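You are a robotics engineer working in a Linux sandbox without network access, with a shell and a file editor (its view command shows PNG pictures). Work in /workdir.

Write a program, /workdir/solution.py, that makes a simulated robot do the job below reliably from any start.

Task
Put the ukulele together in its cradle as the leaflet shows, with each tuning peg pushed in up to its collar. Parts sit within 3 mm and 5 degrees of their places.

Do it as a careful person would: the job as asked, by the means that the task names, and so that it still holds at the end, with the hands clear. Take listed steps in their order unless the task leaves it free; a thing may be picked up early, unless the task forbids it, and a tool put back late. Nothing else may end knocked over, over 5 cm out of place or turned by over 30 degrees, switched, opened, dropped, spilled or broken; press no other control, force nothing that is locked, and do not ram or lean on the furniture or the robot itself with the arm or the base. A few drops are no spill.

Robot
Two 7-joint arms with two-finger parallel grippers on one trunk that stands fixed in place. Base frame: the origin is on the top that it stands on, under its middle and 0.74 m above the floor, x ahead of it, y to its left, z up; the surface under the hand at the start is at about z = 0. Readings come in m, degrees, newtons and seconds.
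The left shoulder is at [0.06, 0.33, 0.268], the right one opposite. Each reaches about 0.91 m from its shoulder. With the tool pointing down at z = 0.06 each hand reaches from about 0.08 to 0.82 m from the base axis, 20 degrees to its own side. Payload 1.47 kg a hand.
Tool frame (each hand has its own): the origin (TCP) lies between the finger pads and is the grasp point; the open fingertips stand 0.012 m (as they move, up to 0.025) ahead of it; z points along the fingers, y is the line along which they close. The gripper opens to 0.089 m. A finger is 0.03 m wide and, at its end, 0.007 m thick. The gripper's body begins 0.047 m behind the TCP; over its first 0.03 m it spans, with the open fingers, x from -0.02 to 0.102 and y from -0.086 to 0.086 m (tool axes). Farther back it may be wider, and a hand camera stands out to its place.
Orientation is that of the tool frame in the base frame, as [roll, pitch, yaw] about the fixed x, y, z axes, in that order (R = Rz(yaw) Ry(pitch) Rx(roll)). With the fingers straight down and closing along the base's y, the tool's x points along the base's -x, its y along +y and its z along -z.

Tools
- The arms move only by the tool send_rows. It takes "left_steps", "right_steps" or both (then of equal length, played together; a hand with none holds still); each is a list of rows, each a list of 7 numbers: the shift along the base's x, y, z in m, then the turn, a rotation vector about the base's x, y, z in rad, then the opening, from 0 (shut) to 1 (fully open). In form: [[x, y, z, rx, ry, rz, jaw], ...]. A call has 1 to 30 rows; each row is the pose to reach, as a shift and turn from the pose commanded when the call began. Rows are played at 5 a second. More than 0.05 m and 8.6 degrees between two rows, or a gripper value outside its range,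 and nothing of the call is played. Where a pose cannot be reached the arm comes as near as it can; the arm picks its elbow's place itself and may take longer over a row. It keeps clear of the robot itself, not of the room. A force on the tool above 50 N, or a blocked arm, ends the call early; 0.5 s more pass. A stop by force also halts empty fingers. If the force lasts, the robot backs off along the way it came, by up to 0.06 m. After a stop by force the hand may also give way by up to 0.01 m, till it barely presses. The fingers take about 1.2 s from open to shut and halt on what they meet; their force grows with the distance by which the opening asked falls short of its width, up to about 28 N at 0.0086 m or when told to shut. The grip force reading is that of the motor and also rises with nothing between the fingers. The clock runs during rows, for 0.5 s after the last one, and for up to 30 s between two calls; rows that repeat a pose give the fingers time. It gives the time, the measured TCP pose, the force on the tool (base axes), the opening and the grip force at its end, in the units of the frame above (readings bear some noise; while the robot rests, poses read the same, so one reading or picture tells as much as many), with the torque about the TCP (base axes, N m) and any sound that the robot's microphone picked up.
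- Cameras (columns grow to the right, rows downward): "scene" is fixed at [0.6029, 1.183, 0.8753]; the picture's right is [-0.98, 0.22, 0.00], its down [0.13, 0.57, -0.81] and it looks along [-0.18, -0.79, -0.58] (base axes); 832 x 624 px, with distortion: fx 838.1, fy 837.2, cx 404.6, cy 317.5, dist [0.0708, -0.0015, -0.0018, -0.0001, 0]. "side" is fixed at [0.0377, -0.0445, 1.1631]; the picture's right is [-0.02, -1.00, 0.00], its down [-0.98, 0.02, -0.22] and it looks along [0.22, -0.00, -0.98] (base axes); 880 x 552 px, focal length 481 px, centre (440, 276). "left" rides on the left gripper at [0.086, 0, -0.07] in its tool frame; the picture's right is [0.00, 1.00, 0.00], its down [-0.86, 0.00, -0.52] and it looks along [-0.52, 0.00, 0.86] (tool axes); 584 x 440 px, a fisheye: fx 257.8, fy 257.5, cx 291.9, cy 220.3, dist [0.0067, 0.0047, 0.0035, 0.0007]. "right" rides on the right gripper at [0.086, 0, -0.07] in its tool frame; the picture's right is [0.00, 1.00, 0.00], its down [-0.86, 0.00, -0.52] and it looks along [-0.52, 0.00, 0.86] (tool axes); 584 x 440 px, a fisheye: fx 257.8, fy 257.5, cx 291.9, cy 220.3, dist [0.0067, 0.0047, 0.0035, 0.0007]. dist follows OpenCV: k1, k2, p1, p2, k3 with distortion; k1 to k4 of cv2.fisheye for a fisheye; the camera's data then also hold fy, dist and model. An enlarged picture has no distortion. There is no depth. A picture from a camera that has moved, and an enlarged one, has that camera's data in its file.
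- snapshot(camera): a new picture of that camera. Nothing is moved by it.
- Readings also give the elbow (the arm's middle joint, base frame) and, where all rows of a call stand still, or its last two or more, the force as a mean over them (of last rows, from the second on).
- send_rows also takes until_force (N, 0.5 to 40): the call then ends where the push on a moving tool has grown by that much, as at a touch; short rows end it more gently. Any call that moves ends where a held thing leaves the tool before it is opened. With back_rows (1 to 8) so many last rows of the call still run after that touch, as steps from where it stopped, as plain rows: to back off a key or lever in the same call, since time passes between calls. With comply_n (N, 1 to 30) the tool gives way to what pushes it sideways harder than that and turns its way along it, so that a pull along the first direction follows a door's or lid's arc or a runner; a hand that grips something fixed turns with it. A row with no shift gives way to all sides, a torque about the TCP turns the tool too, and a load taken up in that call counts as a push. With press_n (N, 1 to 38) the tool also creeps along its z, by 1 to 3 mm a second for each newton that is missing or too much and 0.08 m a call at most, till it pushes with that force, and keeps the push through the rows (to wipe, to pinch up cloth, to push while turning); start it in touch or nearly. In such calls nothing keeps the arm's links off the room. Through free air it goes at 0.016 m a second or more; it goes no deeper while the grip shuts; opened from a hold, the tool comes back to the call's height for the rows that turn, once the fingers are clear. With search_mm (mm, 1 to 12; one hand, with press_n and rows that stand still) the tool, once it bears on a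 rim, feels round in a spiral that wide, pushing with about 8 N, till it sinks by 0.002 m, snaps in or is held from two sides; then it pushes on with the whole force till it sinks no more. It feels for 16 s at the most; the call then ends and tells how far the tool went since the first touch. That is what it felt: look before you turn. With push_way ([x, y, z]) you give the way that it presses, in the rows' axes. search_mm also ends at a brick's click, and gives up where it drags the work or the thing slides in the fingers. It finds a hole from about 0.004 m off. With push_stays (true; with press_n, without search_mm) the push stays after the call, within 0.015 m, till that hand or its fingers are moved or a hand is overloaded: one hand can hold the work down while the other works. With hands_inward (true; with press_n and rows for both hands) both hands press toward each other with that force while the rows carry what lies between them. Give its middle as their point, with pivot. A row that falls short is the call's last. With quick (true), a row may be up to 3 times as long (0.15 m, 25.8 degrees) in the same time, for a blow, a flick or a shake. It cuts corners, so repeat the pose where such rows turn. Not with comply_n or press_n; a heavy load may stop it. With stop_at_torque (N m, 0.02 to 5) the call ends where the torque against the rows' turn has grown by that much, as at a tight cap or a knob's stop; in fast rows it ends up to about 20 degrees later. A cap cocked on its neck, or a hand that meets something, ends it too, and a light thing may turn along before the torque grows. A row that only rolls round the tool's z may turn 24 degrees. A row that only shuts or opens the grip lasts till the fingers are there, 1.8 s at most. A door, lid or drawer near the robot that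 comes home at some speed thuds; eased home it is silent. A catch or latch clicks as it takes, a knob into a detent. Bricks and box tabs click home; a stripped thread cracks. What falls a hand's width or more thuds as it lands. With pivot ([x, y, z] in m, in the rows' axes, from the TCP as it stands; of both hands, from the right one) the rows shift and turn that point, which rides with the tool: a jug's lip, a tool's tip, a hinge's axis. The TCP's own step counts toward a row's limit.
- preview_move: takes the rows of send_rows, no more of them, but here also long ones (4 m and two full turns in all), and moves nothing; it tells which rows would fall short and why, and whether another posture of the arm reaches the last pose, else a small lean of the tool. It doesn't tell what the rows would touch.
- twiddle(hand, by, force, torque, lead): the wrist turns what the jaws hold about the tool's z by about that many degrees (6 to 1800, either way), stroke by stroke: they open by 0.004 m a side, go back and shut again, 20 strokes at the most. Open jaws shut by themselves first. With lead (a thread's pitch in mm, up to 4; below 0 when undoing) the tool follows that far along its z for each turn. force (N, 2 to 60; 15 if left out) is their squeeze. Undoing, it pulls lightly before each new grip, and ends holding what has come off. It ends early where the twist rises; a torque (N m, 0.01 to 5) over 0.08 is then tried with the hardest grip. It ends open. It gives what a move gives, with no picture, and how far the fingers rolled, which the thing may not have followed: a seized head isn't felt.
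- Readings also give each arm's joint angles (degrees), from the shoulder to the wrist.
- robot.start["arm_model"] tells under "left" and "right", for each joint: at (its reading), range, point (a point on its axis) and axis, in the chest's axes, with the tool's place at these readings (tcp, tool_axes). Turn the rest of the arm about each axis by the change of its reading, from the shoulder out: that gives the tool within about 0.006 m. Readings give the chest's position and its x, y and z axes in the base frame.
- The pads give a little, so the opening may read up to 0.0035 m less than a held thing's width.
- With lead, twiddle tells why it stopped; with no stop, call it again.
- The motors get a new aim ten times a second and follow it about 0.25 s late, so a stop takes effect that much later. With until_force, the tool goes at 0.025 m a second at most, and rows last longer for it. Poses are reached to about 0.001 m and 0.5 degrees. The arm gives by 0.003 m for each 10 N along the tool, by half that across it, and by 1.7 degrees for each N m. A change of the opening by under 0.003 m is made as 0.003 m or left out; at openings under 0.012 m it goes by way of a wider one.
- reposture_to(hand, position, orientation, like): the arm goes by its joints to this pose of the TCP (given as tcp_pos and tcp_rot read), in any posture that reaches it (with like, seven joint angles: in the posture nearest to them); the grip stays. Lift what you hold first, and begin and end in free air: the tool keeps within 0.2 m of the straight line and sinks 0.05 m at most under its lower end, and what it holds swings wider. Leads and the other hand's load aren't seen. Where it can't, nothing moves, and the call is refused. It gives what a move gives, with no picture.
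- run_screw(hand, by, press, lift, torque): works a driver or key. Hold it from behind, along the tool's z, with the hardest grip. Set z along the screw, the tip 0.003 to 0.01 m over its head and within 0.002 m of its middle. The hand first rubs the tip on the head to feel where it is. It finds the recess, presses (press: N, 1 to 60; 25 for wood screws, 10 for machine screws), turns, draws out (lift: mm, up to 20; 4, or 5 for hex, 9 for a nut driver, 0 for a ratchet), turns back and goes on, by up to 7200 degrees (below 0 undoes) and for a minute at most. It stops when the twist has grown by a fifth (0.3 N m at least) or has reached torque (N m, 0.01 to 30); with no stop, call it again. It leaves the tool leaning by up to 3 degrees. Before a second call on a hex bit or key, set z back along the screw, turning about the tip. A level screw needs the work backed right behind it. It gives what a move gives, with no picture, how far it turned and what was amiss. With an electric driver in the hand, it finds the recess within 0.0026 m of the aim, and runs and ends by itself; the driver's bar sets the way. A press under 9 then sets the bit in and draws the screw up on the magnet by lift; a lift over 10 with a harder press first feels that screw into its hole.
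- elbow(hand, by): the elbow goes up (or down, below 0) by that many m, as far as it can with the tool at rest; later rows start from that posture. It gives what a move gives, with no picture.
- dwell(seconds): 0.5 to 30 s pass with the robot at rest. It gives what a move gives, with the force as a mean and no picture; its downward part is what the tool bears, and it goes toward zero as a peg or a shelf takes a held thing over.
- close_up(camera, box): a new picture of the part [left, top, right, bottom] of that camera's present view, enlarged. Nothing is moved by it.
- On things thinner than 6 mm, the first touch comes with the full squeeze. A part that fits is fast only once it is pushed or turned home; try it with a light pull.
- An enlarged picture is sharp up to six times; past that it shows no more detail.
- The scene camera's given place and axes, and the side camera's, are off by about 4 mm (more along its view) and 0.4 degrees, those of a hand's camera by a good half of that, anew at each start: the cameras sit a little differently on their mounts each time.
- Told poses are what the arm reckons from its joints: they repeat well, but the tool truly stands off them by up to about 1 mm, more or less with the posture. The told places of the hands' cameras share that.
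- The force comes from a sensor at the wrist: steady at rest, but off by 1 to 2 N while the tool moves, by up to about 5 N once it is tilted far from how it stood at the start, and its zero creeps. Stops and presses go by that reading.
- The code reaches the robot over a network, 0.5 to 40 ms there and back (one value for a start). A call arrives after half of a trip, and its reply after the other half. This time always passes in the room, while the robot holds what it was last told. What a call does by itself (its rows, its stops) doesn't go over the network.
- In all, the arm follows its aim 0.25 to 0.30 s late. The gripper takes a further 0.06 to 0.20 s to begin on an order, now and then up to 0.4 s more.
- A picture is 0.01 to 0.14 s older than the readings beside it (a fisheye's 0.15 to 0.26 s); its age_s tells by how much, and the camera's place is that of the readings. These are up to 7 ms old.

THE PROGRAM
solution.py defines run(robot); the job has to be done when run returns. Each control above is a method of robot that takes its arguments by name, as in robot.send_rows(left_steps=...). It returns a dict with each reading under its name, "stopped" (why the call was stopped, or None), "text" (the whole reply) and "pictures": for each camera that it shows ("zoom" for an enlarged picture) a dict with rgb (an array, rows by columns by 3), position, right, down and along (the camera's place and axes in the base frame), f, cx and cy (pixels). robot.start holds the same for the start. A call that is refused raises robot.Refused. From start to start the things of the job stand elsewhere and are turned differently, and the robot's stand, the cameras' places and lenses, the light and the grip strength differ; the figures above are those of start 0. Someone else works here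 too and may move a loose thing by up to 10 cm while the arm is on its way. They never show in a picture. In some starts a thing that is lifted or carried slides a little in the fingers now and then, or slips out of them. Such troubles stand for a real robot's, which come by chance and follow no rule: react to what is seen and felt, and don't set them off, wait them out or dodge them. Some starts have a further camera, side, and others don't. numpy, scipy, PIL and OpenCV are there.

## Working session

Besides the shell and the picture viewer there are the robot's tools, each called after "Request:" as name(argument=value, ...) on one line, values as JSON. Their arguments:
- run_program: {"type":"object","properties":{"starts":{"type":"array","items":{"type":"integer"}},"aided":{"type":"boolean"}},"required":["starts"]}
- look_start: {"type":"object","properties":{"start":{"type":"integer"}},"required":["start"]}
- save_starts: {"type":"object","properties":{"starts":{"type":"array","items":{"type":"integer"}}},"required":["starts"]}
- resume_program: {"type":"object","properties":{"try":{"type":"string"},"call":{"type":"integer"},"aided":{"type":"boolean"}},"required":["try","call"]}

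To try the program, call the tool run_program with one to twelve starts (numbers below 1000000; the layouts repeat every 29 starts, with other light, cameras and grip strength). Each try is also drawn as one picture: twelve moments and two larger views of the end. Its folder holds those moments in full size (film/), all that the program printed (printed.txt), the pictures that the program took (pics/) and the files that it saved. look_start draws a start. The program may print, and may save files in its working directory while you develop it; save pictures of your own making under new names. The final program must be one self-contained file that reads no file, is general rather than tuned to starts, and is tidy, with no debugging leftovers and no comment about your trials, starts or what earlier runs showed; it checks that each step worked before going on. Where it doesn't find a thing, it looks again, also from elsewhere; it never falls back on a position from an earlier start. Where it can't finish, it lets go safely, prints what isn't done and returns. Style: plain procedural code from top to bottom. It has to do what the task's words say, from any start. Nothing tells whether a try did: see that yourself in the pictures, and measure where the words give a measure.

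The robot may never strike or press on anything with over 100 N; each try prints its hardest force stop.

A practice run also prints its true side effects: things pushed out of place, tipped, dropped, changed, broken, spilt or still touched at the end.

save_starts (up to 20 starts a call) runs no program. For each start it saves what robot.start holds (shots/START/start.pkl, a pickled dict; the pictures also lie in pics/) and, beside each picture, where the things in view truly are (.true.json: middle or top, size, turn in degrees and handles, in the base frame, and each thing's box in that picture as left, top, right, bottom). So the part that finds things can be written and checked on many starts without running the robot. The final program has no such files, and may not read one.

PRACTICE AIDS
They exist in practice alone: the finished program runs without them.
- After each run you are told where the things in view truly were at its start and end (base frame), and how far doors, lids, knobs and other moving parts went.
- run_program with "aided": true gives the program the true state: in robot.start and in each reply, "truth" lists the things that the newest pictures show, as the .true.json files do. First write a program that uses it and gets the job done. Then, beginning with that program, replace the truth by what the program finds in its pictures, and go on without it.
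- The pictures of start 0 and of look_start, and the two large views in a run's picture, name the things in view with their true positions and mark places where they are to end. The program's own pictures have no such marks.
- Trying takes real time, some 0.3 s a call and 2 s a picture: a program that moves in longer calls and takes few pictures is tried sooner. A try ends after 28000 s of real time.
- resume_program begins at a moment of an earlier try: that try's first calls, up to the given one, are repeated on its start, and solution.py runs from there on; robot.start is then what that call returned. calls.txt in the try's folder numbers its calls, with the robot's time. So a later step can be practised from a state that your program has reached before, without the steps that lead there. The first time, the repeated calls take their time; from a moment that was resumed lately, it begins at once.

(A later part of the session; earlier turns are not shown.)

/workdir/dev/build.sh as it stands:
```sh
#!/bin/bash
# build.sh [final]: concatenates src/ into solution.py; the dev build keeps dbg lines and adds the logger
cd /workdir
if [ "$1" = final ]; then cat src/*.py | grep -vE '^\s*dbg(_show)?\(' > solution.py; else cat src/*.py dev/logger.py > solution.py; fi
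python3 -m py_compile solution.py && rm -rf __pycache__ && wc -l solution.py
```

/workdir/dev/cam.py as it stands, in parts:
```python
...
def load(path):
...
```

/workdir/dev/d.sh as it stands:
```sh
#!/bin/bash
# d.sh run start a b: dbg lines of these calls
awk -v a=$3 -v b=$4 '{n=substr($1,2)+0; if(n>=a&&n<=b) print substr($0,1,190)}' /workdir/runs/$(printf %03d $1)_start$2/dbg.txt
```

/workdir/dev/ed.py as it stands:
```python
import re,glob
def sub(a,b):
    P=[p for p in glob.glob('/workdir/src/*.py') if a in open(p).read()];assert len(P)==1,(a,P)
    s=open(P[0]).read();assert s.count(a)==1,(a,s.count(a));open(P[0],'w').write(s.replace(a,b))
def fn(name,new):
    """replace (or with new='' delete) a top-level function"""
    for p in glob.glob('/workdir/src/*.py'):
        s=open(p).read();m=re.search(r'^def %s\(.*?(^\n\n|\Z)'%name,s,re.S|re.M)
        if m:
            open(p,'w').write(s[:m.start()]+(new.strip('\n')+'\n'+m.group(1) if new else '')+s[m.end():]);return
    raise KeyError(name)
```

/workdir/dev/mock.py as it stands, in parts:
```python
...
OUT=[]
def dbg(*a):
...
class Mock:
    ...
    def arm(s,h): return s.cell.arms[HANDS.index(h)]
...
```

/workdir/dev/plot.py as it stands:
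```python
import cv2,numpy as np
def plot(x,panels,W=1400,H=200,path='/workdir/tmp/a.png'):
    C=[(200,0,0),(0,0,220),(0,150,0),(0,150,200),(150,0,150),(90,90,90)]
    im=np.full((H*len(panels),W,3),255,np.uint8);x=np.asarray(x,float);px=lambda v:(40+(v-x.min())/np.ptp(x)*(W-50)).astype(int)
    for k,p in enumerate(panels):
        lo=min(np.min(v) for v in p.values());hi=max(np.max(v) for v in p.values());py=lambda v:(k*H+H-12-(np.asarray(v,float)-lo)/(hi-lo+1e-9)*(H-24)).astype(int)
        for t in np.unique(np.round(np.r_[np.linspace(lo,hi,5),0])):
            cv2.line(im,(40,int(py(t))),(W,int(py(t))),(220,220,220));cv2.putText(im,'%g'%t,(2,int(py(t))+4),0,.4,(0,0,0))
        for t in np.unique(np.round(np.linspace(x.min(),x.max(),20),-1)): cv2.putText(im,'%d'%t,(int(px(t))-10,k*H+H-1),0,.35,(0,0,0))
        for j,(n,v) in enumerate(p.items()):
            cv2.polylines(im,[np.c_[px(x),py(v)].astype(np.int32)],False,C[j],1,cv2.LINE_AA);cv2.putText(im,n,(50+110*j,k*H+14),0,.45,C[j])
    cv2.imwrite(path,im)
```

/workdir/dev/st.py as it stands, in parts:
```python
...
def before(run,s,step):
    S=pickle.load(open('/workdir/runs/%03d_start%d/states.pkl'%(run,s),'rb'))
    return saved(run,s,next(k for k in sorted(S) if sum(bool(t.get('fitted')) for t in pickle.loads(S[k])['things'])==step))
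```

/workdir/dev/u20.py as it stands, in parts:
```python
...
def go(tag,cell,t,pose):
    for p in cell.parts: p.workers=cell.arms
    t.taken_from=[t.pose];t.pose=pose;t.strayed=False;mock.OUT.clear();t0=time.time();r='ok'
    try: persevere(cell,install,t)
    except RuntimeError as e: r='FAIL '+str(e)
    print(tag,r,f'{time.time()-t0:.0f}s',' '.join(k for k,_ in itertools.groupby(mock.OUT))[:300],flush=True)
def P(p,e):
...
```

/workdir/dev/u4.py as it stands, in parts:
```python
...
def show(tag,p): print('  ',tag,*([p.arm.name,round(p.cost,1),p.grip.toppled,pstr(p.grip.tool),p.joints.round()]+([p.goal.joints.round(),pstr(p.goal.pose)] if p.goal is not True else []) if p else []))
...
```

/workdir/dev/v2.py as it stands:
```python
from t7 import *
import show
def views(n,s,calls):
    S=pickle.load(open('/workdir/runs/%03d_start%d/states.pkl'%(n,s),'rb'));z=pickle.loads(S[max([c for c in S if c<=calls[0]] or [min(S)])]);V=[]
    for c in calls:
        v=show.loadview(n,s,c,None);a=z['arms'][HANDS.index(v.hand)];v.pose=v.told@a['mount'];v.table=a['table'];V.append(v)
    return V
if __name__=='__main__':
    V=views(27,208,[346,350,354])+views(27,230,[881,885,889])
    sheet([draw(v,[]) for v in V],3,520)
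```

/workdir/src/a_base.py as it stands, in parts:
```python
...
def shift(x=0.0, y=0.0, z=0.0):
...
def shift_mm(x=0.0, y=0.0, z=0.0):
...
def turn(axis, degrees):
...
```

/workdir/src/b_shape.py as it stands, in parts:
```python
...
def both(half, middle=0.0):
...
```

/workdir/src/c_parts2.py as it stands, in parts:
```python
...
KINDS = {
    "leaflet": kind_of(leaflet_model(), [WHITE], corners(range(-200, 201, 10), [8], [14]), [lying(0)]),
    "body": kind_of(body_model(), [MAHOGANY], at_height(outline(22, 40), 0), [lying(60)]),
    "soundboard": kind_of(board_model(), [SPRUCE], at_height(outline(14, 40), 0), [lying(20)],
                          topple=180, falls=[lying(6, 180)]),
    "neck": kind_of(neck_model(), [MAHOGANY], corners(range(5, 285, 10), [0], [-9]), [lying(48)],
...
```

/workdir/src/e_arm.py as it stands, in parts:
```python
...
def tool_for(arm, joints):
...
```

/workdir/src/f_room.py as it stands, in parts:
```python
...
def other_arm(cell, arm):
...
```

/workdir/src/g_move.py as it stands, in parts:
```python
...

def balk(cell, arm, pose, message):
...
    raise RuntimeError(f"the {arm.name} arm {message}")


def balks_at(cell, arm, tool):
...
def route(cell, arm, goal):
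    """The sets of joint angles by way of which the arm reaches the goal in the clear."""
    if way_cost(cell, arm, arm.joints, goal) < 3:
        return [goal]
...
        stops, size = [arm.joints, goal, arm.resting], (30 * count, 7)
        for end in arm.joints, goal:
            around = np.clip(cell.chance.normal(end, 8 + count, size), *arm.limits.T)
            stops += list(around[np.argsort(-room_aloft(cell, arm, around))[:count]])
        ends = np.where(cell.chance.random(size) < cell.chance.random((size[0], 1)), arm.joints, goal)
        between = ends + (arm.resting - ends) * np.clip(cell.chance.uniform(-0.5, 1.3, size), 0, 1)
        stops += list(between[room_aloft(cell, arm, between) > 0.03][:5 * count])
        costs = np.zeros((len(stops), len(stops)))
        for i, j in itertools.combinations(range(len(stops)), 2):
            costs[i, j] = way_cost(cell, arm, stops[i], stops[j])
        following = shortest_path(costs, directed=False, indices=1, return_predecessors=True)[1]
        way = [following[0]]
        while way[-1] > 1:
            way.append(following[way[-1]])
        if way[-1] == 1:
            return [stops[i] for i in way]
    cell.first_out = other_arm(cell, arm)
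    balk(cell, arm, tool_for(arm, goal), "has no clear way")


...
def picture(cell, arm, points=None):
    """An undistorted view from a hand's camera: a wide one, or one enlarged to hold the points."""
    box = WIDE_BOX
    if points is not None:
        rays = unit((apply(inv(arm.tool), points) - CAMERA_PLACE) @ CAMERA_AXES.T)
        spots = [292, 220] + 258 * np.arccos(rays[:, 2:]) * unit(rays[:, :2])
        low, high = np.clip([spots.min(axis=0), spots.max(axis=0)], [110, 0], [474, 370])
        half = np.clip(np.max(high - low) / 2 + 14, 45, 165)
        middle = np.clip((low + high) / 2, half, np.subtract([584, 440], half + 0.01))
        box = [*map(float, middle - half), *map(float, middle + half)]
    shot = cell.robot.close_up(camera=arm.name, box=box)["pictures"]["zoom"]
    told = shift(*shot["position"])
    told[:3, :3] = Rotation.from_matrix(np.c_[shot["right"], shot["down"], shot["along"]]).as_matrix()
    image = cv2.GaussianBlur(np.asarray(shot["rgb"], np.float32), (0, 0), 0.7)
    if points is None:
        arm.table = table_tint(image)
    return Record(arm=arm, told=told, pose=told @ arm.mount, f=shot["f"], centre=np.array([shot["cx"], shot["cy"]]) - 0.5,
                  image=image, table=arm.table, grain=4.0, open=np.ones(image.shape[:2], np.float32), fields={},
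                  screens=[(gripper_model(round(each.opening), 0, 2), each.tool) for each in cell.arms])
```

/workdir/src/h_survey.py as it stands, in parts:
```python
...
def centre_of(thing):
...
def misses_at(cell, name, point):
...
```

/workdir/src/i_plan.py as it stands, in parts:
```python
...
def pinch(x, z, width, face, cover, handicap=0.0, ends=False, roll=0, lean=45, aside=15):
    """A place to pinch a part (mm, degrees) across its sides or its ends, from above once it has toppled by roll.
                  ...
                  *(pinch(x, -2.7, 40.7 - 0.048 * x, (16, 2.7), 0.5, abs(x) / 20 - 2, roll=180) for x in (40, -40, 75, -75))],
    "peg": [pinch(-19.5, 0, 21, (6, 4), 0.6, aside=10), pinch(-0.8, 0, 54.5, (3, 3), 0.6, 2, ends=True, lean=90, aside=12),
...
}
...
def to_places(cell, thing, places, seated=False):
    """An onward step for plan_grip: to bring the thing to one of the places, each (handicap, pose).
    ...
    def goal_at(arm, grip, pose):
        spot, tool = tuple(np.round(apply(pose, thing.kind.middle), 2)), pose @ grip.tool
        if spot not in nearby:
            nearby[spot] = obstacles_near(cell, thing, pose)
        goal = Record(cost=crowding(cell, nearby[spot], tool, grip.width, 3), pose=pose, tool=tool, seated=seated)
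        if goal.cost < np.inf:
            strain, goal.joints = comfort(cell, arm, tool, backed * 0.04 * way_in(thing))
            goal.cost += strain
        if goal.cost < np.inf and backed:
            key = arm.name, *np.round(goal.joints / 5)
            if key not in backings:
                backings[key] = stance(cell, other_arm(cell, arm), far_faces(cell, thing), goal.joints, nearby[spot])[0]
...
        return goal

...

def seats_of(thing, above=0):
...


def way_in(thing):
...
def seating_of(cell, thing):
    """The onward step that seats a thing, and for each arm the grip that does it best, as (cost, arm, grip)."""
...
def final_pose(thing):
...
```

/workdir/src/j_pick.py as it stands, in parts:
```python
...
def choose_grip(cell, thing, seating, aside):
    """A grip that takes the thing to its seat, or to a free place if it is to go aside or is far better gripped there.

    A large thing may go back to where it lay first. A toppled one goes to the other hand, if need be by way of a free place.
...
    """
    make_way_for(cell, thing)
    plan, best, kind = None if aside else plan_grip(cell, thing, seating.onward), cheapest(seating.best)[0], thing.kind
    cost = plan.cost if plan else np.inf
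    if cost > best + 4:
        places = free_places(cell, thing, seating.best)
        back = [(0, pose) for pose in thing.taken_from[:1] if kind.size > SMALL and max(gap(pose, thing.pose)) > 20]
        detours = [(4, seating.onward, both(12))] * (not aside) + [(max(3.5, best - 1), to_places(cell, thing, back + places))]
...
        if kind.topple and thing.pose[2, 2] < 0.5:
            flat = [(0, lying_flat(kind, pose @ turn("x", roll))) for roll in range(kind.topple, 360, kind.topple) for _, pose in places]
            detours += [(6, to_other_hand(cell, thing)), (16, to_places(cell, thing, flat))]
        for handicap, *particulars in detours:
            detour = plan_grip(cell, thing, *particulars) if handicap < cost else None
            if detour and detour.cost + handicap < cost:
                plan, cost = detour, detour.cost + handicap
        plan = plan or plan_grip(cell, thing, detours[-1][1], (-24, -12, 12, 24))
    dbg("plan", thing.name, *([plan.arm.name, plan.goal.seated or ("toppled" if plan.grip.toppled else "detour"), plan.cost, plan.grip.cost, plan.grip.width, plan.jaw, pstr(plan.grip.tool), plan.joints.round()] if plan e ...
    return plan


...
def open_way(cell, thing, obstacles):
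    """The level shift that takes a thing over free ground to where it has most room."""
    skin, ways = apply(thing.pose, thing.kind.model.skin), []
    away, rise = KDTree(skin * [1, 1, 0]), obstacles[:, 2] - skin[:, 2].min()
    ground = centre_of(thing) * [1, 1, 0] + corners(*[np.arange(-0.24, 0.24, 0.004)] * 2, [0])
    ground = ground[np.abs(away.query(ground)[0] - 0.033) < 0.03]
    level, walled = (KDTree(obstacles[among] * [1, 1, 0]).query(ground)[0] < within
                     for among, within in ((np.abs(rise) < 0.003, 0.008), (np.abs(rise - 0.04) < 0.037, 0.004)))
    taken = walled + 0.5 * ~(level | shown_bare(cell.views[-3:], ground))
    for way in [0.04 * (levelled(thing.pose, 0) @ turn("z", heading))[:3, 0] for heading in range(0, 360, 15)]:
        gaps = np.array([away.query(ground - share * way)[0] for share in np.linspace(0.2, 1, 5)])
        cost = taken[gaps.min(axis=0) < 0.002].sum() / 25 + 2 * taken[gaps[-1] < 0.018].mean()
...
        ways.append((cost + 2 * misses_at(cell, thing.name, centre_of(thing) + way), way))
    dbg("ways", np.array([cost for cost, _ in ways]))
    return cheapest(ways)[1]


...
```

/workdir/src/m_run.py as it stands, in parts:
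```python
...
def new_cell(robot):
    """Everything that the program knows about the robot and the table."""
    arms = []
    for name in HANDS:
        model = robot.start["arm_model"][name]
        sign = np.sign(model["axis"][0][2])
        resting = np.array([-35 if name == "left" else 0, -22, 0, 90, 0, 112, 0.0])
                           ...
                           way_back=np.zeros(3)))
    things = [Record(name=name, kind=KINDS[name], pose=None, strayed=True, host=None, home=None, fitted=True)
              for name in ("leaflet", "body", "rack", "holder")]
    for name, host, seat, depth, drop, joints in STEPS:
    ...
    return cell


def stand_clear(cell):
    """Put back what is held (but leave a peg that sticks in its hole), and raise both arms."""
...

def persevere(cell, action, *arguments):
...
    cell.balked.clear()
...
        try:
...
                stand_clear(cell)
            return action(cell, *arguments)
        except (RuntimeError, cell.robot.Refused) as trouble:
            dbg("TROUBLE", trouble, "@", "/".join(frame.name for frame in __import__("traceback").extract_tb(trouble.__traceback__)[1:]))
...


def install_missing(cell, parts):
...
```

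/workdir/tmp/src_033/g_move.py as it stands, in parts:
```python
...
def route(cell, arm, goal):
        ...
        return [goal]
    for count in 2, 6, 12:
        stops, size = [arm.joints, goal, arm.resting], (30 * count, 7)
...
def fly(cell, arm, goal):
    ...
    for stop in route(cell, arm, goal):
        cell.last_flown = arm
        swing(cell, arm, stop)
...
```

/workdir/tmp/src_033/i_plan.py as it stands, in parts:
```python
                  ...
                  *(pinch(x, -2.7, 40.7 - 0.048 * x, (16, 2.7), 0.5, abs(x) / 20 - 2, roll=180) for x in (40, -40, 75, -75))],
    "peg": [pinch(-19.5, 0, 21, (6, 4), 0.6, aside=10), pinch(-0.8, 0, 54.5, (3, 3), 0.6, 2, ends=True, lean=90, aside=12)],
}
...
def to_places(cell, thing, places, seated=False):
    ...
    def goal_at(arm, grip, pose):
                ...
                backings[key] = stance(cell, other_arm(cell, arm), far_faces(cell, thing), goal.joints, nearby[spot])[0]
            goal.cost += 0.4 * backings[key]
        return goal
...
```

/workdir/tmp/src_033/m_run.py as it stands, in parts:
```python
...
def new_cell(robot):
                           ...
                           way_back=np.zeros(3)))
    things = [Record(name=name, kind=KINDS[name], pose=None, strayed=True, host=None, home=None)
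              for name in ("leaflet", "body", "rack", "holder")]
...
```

```bash
cd /workdir/dev; for r in 026_start194 027_start230 033_start262; do grep -A9 -m1 "found string" ../runs/$r/dbg.txt | grep "closer\|found s" | cut -c1-150; done; cat > e1.py <<'E'
from ed import *
fn('seats_of','''
def seats_of(thing, above=0):
    host = thing.host.pose if thing.host.fitted else final_pose(thing.host)
    return [(0, shift_mm(z=above) @ host @ thing.seat @ twin) for twin in thing.kind.twins]
''')
sub("host=None, home=None)","host=None, home=None, fitted=True)")
sub('''2, ends=True, lean=90, aside=12)],''','''2, ends=True, lean=90, aside=12),
            pinch(-18.5, 0, 9.1, (6, 6.5), 0.4, roll=90)],''')
sub('''        if kind.topple and thing.pose[2, 2] < 0.5:
''','''        if kind is KINDS["peg"] and abs(thing.pose[2, 2]) < 0.7:
            aslant = [(rest, shift_mm(z=4) @ pose @ turn("x", roll)) for rest, pose in places for roll in both(48)]
            detours += [(4, to_places(cell, thing, [(rest - 3, pose) for rest, pose in aslant]))]
        if kind.topple and thing.pose[2, 2] < 0.5:
''')
sub('''A toppled one goes to the other hand, if need be by way of a free place.
''','''A toppled one goes to the other hand, if need be by way of a free place.
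    A peg that stands on the edge of its button is set down aslant, so that it falls flat.
''')
sub("    for count in 2, 6, 12:","    for count in 2, 6, 12, 24:")
sub('''    balk(cell, arm, tool_for(arm, goal), "has no clear way")''','''    cell.last_flown = other_arm(cell, arm)
    balk(cell, arm, tool_for(arm, goal), "has no clear way")''')
import glob
for p in glob.glob('/workdir/src/*.py'):
    s=open(p).read();open(p,'w').write(s.replace('last_flown','first_out'))
fn('balk','''
def balk(cell, arm, pose, message):
    """Give up the present attempt; later plans keep away from this pose, and from the one in which the other hand waits."""
    waiting = [(each, each.tool) for each in cell.arms if each.load and each is not arm]
    cell.balked += [(each, shift(z=-0.04) @ tool, (100, 35)) for each, tool in [(arm, pose), *waiting]]
    raise RuntimeError(f"the {arm.name} arm {message}")
''')
sub("goal.cost += 0.4 * backings[key]","goal.cost += 0.55 * backings[key] - 0.8")
sub("        ways.append((cost + 2 * misses_at(","        cost += 20 * max(0, 0.1 - centre_of(thing)[0] - way[0])\n        ways.append((cost + 2 * misses_at(")
fn('persevere','''
def persevere(cell, action, *arguments):
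    """Do something; after a trouble, put things in order and try again, unless the same trouble keeps coming."""
    cell.balked.clear()
    troubles = []
    while len(troubles) < 24 and max(map(troubles.count, troubles), default=0) < 10:
        try:
            if troubles or any(arm.load for arm in cell.arms):
                stand_clear(cell)
            return action(cell, *arguments)
        except (RuntimeError, cell.robot.Refused) as trouble:
            dbg("TROUBLE", trouble, "@", "/".join(frame.name for frame in __import__("traceback").extract_tb(trouble.__traceback__)[1:]))
            troubles.append(str(trouble))
    raise RuntimeError(troubles[-1])
''')
E
python e1.py; ./build.sh; grep -n "last_flown" *.py | cut -c1-120; cat u20.py | cut -c1-220; sed -n 1,200p mock_extra.py | cut -c1-200 | head -40
```

```text
[129] found string guide [(0.41, [11.0, -88.0, 8.0]), (0.3, [426.0, -59.0, 9.0]), (0.22, [65.0, 6.0, 5.0])]
[146] closer 0.57 0.34 [11.51 -87.72 16.28][0.0 0.0 27.28]
[161] closer 0.54 0.0 [425.83 -68.97 15.53][-177.83 0.22 -179.88]
[175] closer 0.2 0.14 [73.69 4.35 15.73][-0.0 -0.01 165.41]
[189] closer 0.27 0.22 [401.94 -47.8 0.42][-179.99 -0.01 84.83]
[129] found string guide [(0.51, [155.0, 18.0, 7.0]), (0.36, [463.0, 7.0, 5.0]), (0.3, [67.0, 4.0, 9.0])]
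[141] closer 0.58 0.35 [152.8 19.54 15.82][0.0 0.0 66.9]
[153] closer 0.12 0.01 [472.93 16.53 2.99][90.0 -0.0 88.05]
[167] closer 0.21 0.15 [73.41 5.43 15.79][-0.01 -0.01 161.2]
[179] closer 0.4 0.08 [493.05 126.06 16.08][-0.0 0.0 85.66]
[129] found string guide [(0.37, [166.0, -368.0, 4.0]), (0.28, [704.0, -183.0, 16.0]), (0.26, [706.0, -198.0, 4.0])]
[146] closer 0.64 0.35 [161.59 -364.65 15.54][-0.01 0.0 46.68]
[163] closer 0.3 0.24 [702.82 -189.99 15.6][91.0 -9.36 -3.62]
[178] closer 0.26 0.19 [703.49 -202.15 3.0][90.0 -0.0 -0.19]
[192] closer 0.27 0.16 [705.88 -163.19 16.01][-0.0 0.0 -3.43]
2496 solution.py
e1.py:21:sub('''    balk(cell, arm, tool_for(arm, goal), "has no clear way")''','''    cell.last_flown = other_arm(cell,
e1.py:25:    s=open(p).read();open(p,'w').write(s.replace('last_flown','first_out'))
# mock recovery of dropped parts: u20.py case...
import sys;W=[a for a in sys.argv[1:] if a[0]!='-']
from st import *
import mock
def go(tag,cell,t,pose):
    for p in cell.parts: p.workers=cell.arms
    t.taken_from=[t.pose];t.pose=pose;t.strayed=False;mock.OUT.clear();t0=time.time();r='ok'
    try: persevere(cell,install,t)
    except RuntimeError as e: r='FAIL '+str(e)
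    print(tag,r,f'{time.time()-t0:.0f}s',' '.join(k for k,_ in itertools.groupby(mock.OUT))[:300],flush=True)
def P(p,e):
    T=shift_mm(*p);T[:3,:3]=Rotation.from_euler('xyz',e,degrees=True).as_matrix();return T
if __name__=='__main__':
  for w in W:
    if w=='208': go(w,*before(27,208,1),P([243.65,64.09,14.33],[167.98,2.87,-80.87]))
    if w=='230': go(w,*before(27,230,7),P([421.39,126.28,8.06],[166.9,-1.64,-97.11]))
    if w=='223': go(w,*before(27,223,7),P([394,85,5.4],[0,0,-89]))
    if w=='bri': c,t=before(27,211,4);go(w,c,t,shift(z=.0)@lying_flat(t.kind,shift_mm(289,294)@turn('z',35)@turn('x',270)@shift(*-t.kind.middle)))
    if w=='ros': c,t=before(27,217,3);go(w,c,t,lying_flat(t.kind,shift_mm(287,-152)@turn('z',134)@shift(*-t.kind.middle)))
    if w=='lean': c,t=before(27,230,3);go(w,c,t,pickle.load(open('/workdir/tmp/ring.pkl','rb')))
def follow_neck(*a): pass
def measure_joint(cell,thing,views,guess=None):
    return 1
def find_again(cell,thing): thing.strayed=False
_release=release
def release(cell,arm):
    t=arm.load;_release(cell,arm)
    if t.name!='peg' and gap(nearest_seat(t),t.pose)[0]<3: t.pose=nearest_seat(t)
def best_fit(g,*a):
    f=sys._getframe(1).f_locals;p=f['part'];k=len(g)//2
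    if p.name=='string guide' and not hasattr(p,'walked'): p.walked=True;k+=2
    return g[k]
def shown_bare(v,p): return KDTree(sys._getframe(1).f_locals['cell'].bare).query(p)[0]<.008
```

```bash
cd /workdir/dev; sed -i "s/sum(bool(t.get('fitted')) for t in pickle.loads(S\[k\])\['things'\])/sum(bool(t.get('fitted')) for t in pickle.loads(S[k])['things'][4:])/" st.py; cat > u34.py <<'E'
from u20 import *
for w in W:
    if w=='edge':
        for p,e in ([353.87,-364.34,11.3],[-89.66,-0.73,-122.15]),([340,-263,10.5],[90,0,-12]),([180,-50,10.5],[90,0,40]):
            c,t=before(33,269,11);t.pose=P(p,e);t.strayed=False;pl=choose_grip(c,t,seating_of(c,t),False);show('edge',pl)
    if w=='far':
        for r,s in (33,255),(33,261),(32,239):
            for k in 10,11:
                c,t=before(r,s,k);go(f'{s}/{k}',c,t,t.pose)
    if w=='bri': c,t=before(33,267,4);go(w,c,t,t.pose)
    if w=='aside':
        c,n=before(33,242,1);mock.OUT.clear()
        for t in c.parts[2:]: persevere(c,put_aside,t,n)
        print(mock.OUT)
E
(timeout 560 python u34.py edge aside bri & timeout 560 python u34.py far; wait) 2>&1 | cut -c1-420
```

```text
255/10 ok 15s peg:r9
255/11 ok 20s peg:l*d9 peg:l4 /r7 <the right arm has no clear way @ stand_clear/park/fly/route/balk>
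261/10 ok 11s peg:r9
261/11 ok 9s peg:l*d7 peg:r5
239/10 ok 6s peg:r5
   edge right 6.7 True [-18.5, -26.39, 0.0][-90.0, 0.0, 0.0] [ -6.  -7.   3. 163.  -1.  24. 120.] [  -3.   35.   -2.  105.  -22.   77. -112.] [439.62, -439.34, 9.7][-48.0, 0.0, 120.0]
   edge left 8.3 True [-18.5, -26.39, 0.0][-90.0, 0.0, 0.0] [63. 47.  4. 81. -4. 53. 56.] [  34.   66.   33.   73.    1.   14. -140.] [439.23, -360.0, 9.7][-48.0, 0.0, 180.0]
   edge left 6.7 False [-0.8, -17.04, 6.64][180.0, 75.0, -90.0] [ 67.   7.   1. 154. -42.   7.  60.] [ 51.  66.  13.  58.   6.  34. 140.] [439.23, -360.0, 9.7][-48.0, 0.0, 180.0]
['sad:l*d4']
bri ok 47s bri:r9
239/11 ok 19s peg:r*d8 peg:r5
```

```bash
cd /workdir/dev; python - <<'E'
from ed import *
sub('''            detours += [(4, to_places(cell, thing, [(rest - 3, pose) for rest, pose in aslant]))]
''','''            detours += [(1, to_places(cell, thing, aslant))]
''')
E
./build.sh; for s in 260 262; do grep -n "heard\|RESULT\|examined \(ros\|sad\)\|found \(ros\|sad\)\|centred" ../runs/033_start$s/dbg.txt | grep -v "click" | cut -d: -f2- | cut -c1-120; echo; done; cat > v8.py <<'E'
from v2 import *
T=[]
for s,c0,y in (260,560,(0.32,0.18)),(262,690,(0.27,0.13)):
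    L=pickle.load(open('/workdir/runs/033_start%d/log.pkl'%s,'rb'))
    C=[i for i in range(c0,len(L)) if L[i][0]=='close_up']
    import glob
    for f in sorted(glob.glob('/workdir/runs/033_start%d/film/*.png'%s))[3:11]:
        im=cv2.imread(f)[100:300,200:440];im=cv2.resize(im,(390,325));cv2.putText(im,str(s)+f.split('/')[-1],(5,20),0,.6,(255,255,255),2);T.append(im)
cv2.imwrite('/workdir/tmp/a.png',np.vstack([np.hstack(T[i:i+4]) for i in range(0,16,4)]))
E
python v8.py
```

```text
2496 solution.py
[67] found rosette [(0.69, [442.0, -471.0, 4.0]), (0.27, [305.0, 464.0, 6.0]), (0.17, [268.0, 237.0, 9.0])]
[129] found saddle [(0.76, [410.0, -4.0, 10.0]), (0.42, [-27.0, 330.0, 9.0]), (0.28, [564.0, 222.0, 11.0])]
[224] RESULT brace -0.43 [0.21 -0.3 -0.46 0.91 -0.03 -0.02]
[279] RESULT neck -0.35 [0.52 0.13 -0.36 -0.01 0.08 0.06]
[323] RESULT soundboard 0.03 [-0.16 0.32 -0.04 -0.06 0.0 0.08]
[361] centred 1 [-0.08 -0.04 6.47 0.26 0.19 -0.02]
[365] RESULT rosette -0.34 [-0.52 0.11 -0.4 0.11 -0.1 0.15]
[410] RESULT bridge -0.25 [0.07 -0.19 -0.26 -0.51 -0.02 0.26]
[453] RESULT saddle 0.17 [-0.41 0.19 0.14 -0.4 -0.08 0.74]
[467] examined rosette True -0.46 [-0.35 -0.07 -0.6 0.19 -0.32 0.21]
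[467] examined saddle True 0.27 [-0.63 0.25 0.12 -1.96 -0.42 0.64]
[508] RESULT string guide -0.14 [-0.34 0.12 -0.23 -0.21 -0.3 -0.33]
[551] RESULT fretboard 0.41 [-0.29 0.35 0.39 0.23 -0.02 -0.1]
[675] RESULT peg -0.03 [0.04 0.39 -0.69 -2.03 -0.63 -0.63]
[826] RESULT peg 0.07 [-0.06 0.38 -0.37 -1.95 1.2 0.06]
[950] RESULT peg 0.01 [-0.01 -0.32 -1.04 -0.31 -0.02 0.63]
[1104] RESULT peg 0.01 [-0.01 0.21 -0.84 1.02 -0.48 0.51]
[1141] RESULT string guide -0.14 [0.23 0.38 -0.19 1.35 -0.13 0.24]
[1194] examined rosette False -0.46 [-0.35 -0.07 -0.6 0.19 -0.32 0.21]
[1194] examined saddle True 0.89 [-0.21 0.84 0.7 -2.96 -0.53 0.16]
[1206] found rosette [(0.85, [318.0, 156.0, 69.0]), (0.11, [326.0, 72.0, 63.0]), (0.11, [318.0, 39.0, 65.0])]
[1227] SAYS heard: thud
[1242] found rosette [(0.74, [336.0, 97.0, 73.0]), (0.11, [326.0, -9.0, 67.0]), (0.11, [325.0, -27.0, 65.0])]
[1286] centred 12 [-0.04 -0.11 6.13 0.01 0.02 0.05]
[1290] RESULT rosette -0.48 [0.01 -0.18 -0.53 0.09 -0.07 0.28]
[1346] examined rosette True -0.51 [0.09 -0.05 -0.62 0.13 0.24 0.54]
[1346] examined saddle True 0.83 [-0.23 0.82 0.7 -2.41 -0.37 0.13]

[67] found rosette [(0.73, [286.0, -271.0, 7.0]), (0.2, [445.0, -331.0, 6.0]), (0.19, [415.0, -330.0, 7.0])]
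[129] found saddle [(0.85, [149.0, 121.0, 1.0]), (0.46, [-27.0, 330.0, 8.0]), (0.13, [251.0, -418.0, 5.0])]
[237] RESULT brace -0.37 [0.33 -0.1 -0.41 0.52 -0.03 0.04]
[424] RESULT neck -0.32 [0.46 0.15 -0.32 0.0 -0.01 -0.08]
[467] RESULT soundboard 0.07 [0.66 0.21 -0.11 -0.04 -0.1 0.08]
[518] centred 17 [0.09 0.08 5.96 0.12 0.09 0.19]
[522] RESULT rosette -0.34 [0.17 -0.27 -0.39 -0.03 0.13 0.18]
[567] RESULT bridge -0.29 [-0.23 0.6 -0.36 -0.49 0.15 -0.21]
[665] RESULT saddle 0.19 [-0.08 -0.09 0.18 0.39 -0.02 0.08]
[679] examined rosette True -0.43 [-0.05 -0.32 -0.48 0.11 0.05 0.21]
[679] examined saddle True 0.95 [0.31 0.58 0.78 -2.49 0.51 -0.14]
[723] RESULT string guide -0.16 [-0.43 -0.04 -0.2 -0.32 -0.15 0.1]
[769] RESULT fretboard 0.46 [-0.76 0.3 0.44 -0.03 -0.01 -0.18]
[941] RESULT peg -0.12 [0.12 0.34 -0.52 -0.57 -0.0 -0.06]
[1131] RESULT peg -0.08 [0.08 -0.11 -0.37 0.1 0.35 -0.39]
[1263] RESULT peg -0.14 [0.14 -0.7 -0.45 -0.29 0.48 0.05]
[1410] RESULT peg 0.0 [0.0 -0.05 -0.45 1.14 0.49 0.02]
[1477] examined rosette False -0.43 [-0.05 -0.32 -0.48 0.11 0.05 0.21]
[1477] examined saddle False -7.22 [0.52 0.95 -7.66 -4.24 1.29 -0.78]
[1492] found rosette [(0.87, [136.0, 105.0, 5.0]), (0.31, [170.0, -32.0, 13.0]), (0.28, [172.0, 2.0, 10.0])]
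[1590] centred 0 [-0.03 -0.04 6.07 -0.02 0.0 0.25]
[1594] RESULT rosette -0.4 [0.21 0.33 -0.43 0.06 0.05 -0.05]
[1654] found saddle [(0.88, [245.0, 146.0, 65.0]), (0.5, [175.0, 0.0, 24.0]), (0.38, [178.0, -20.0, 6.0])]
[1738] RESULT saddle 0.78 [0.34 -0.65 0.77 1.63 0.0 0.78]
[1775] RESULT string guide 0.78 [1.36 0.39 0.64 -0.8 -0.48 0.09]
[1848] RESULT fretboard 0.59 [-0.21 0.16 0.52 -0.11 0.09 0.19]
[1898] examined rosette True -0.45 [0.14 0.4 -0.58 -0.39 -0.09 0.16]
[1898] examined saddle True 0.44 [-0.01 -0.14 0.29 1.6 -0.47 0.28]
```

View /workdir/tmp/a.png

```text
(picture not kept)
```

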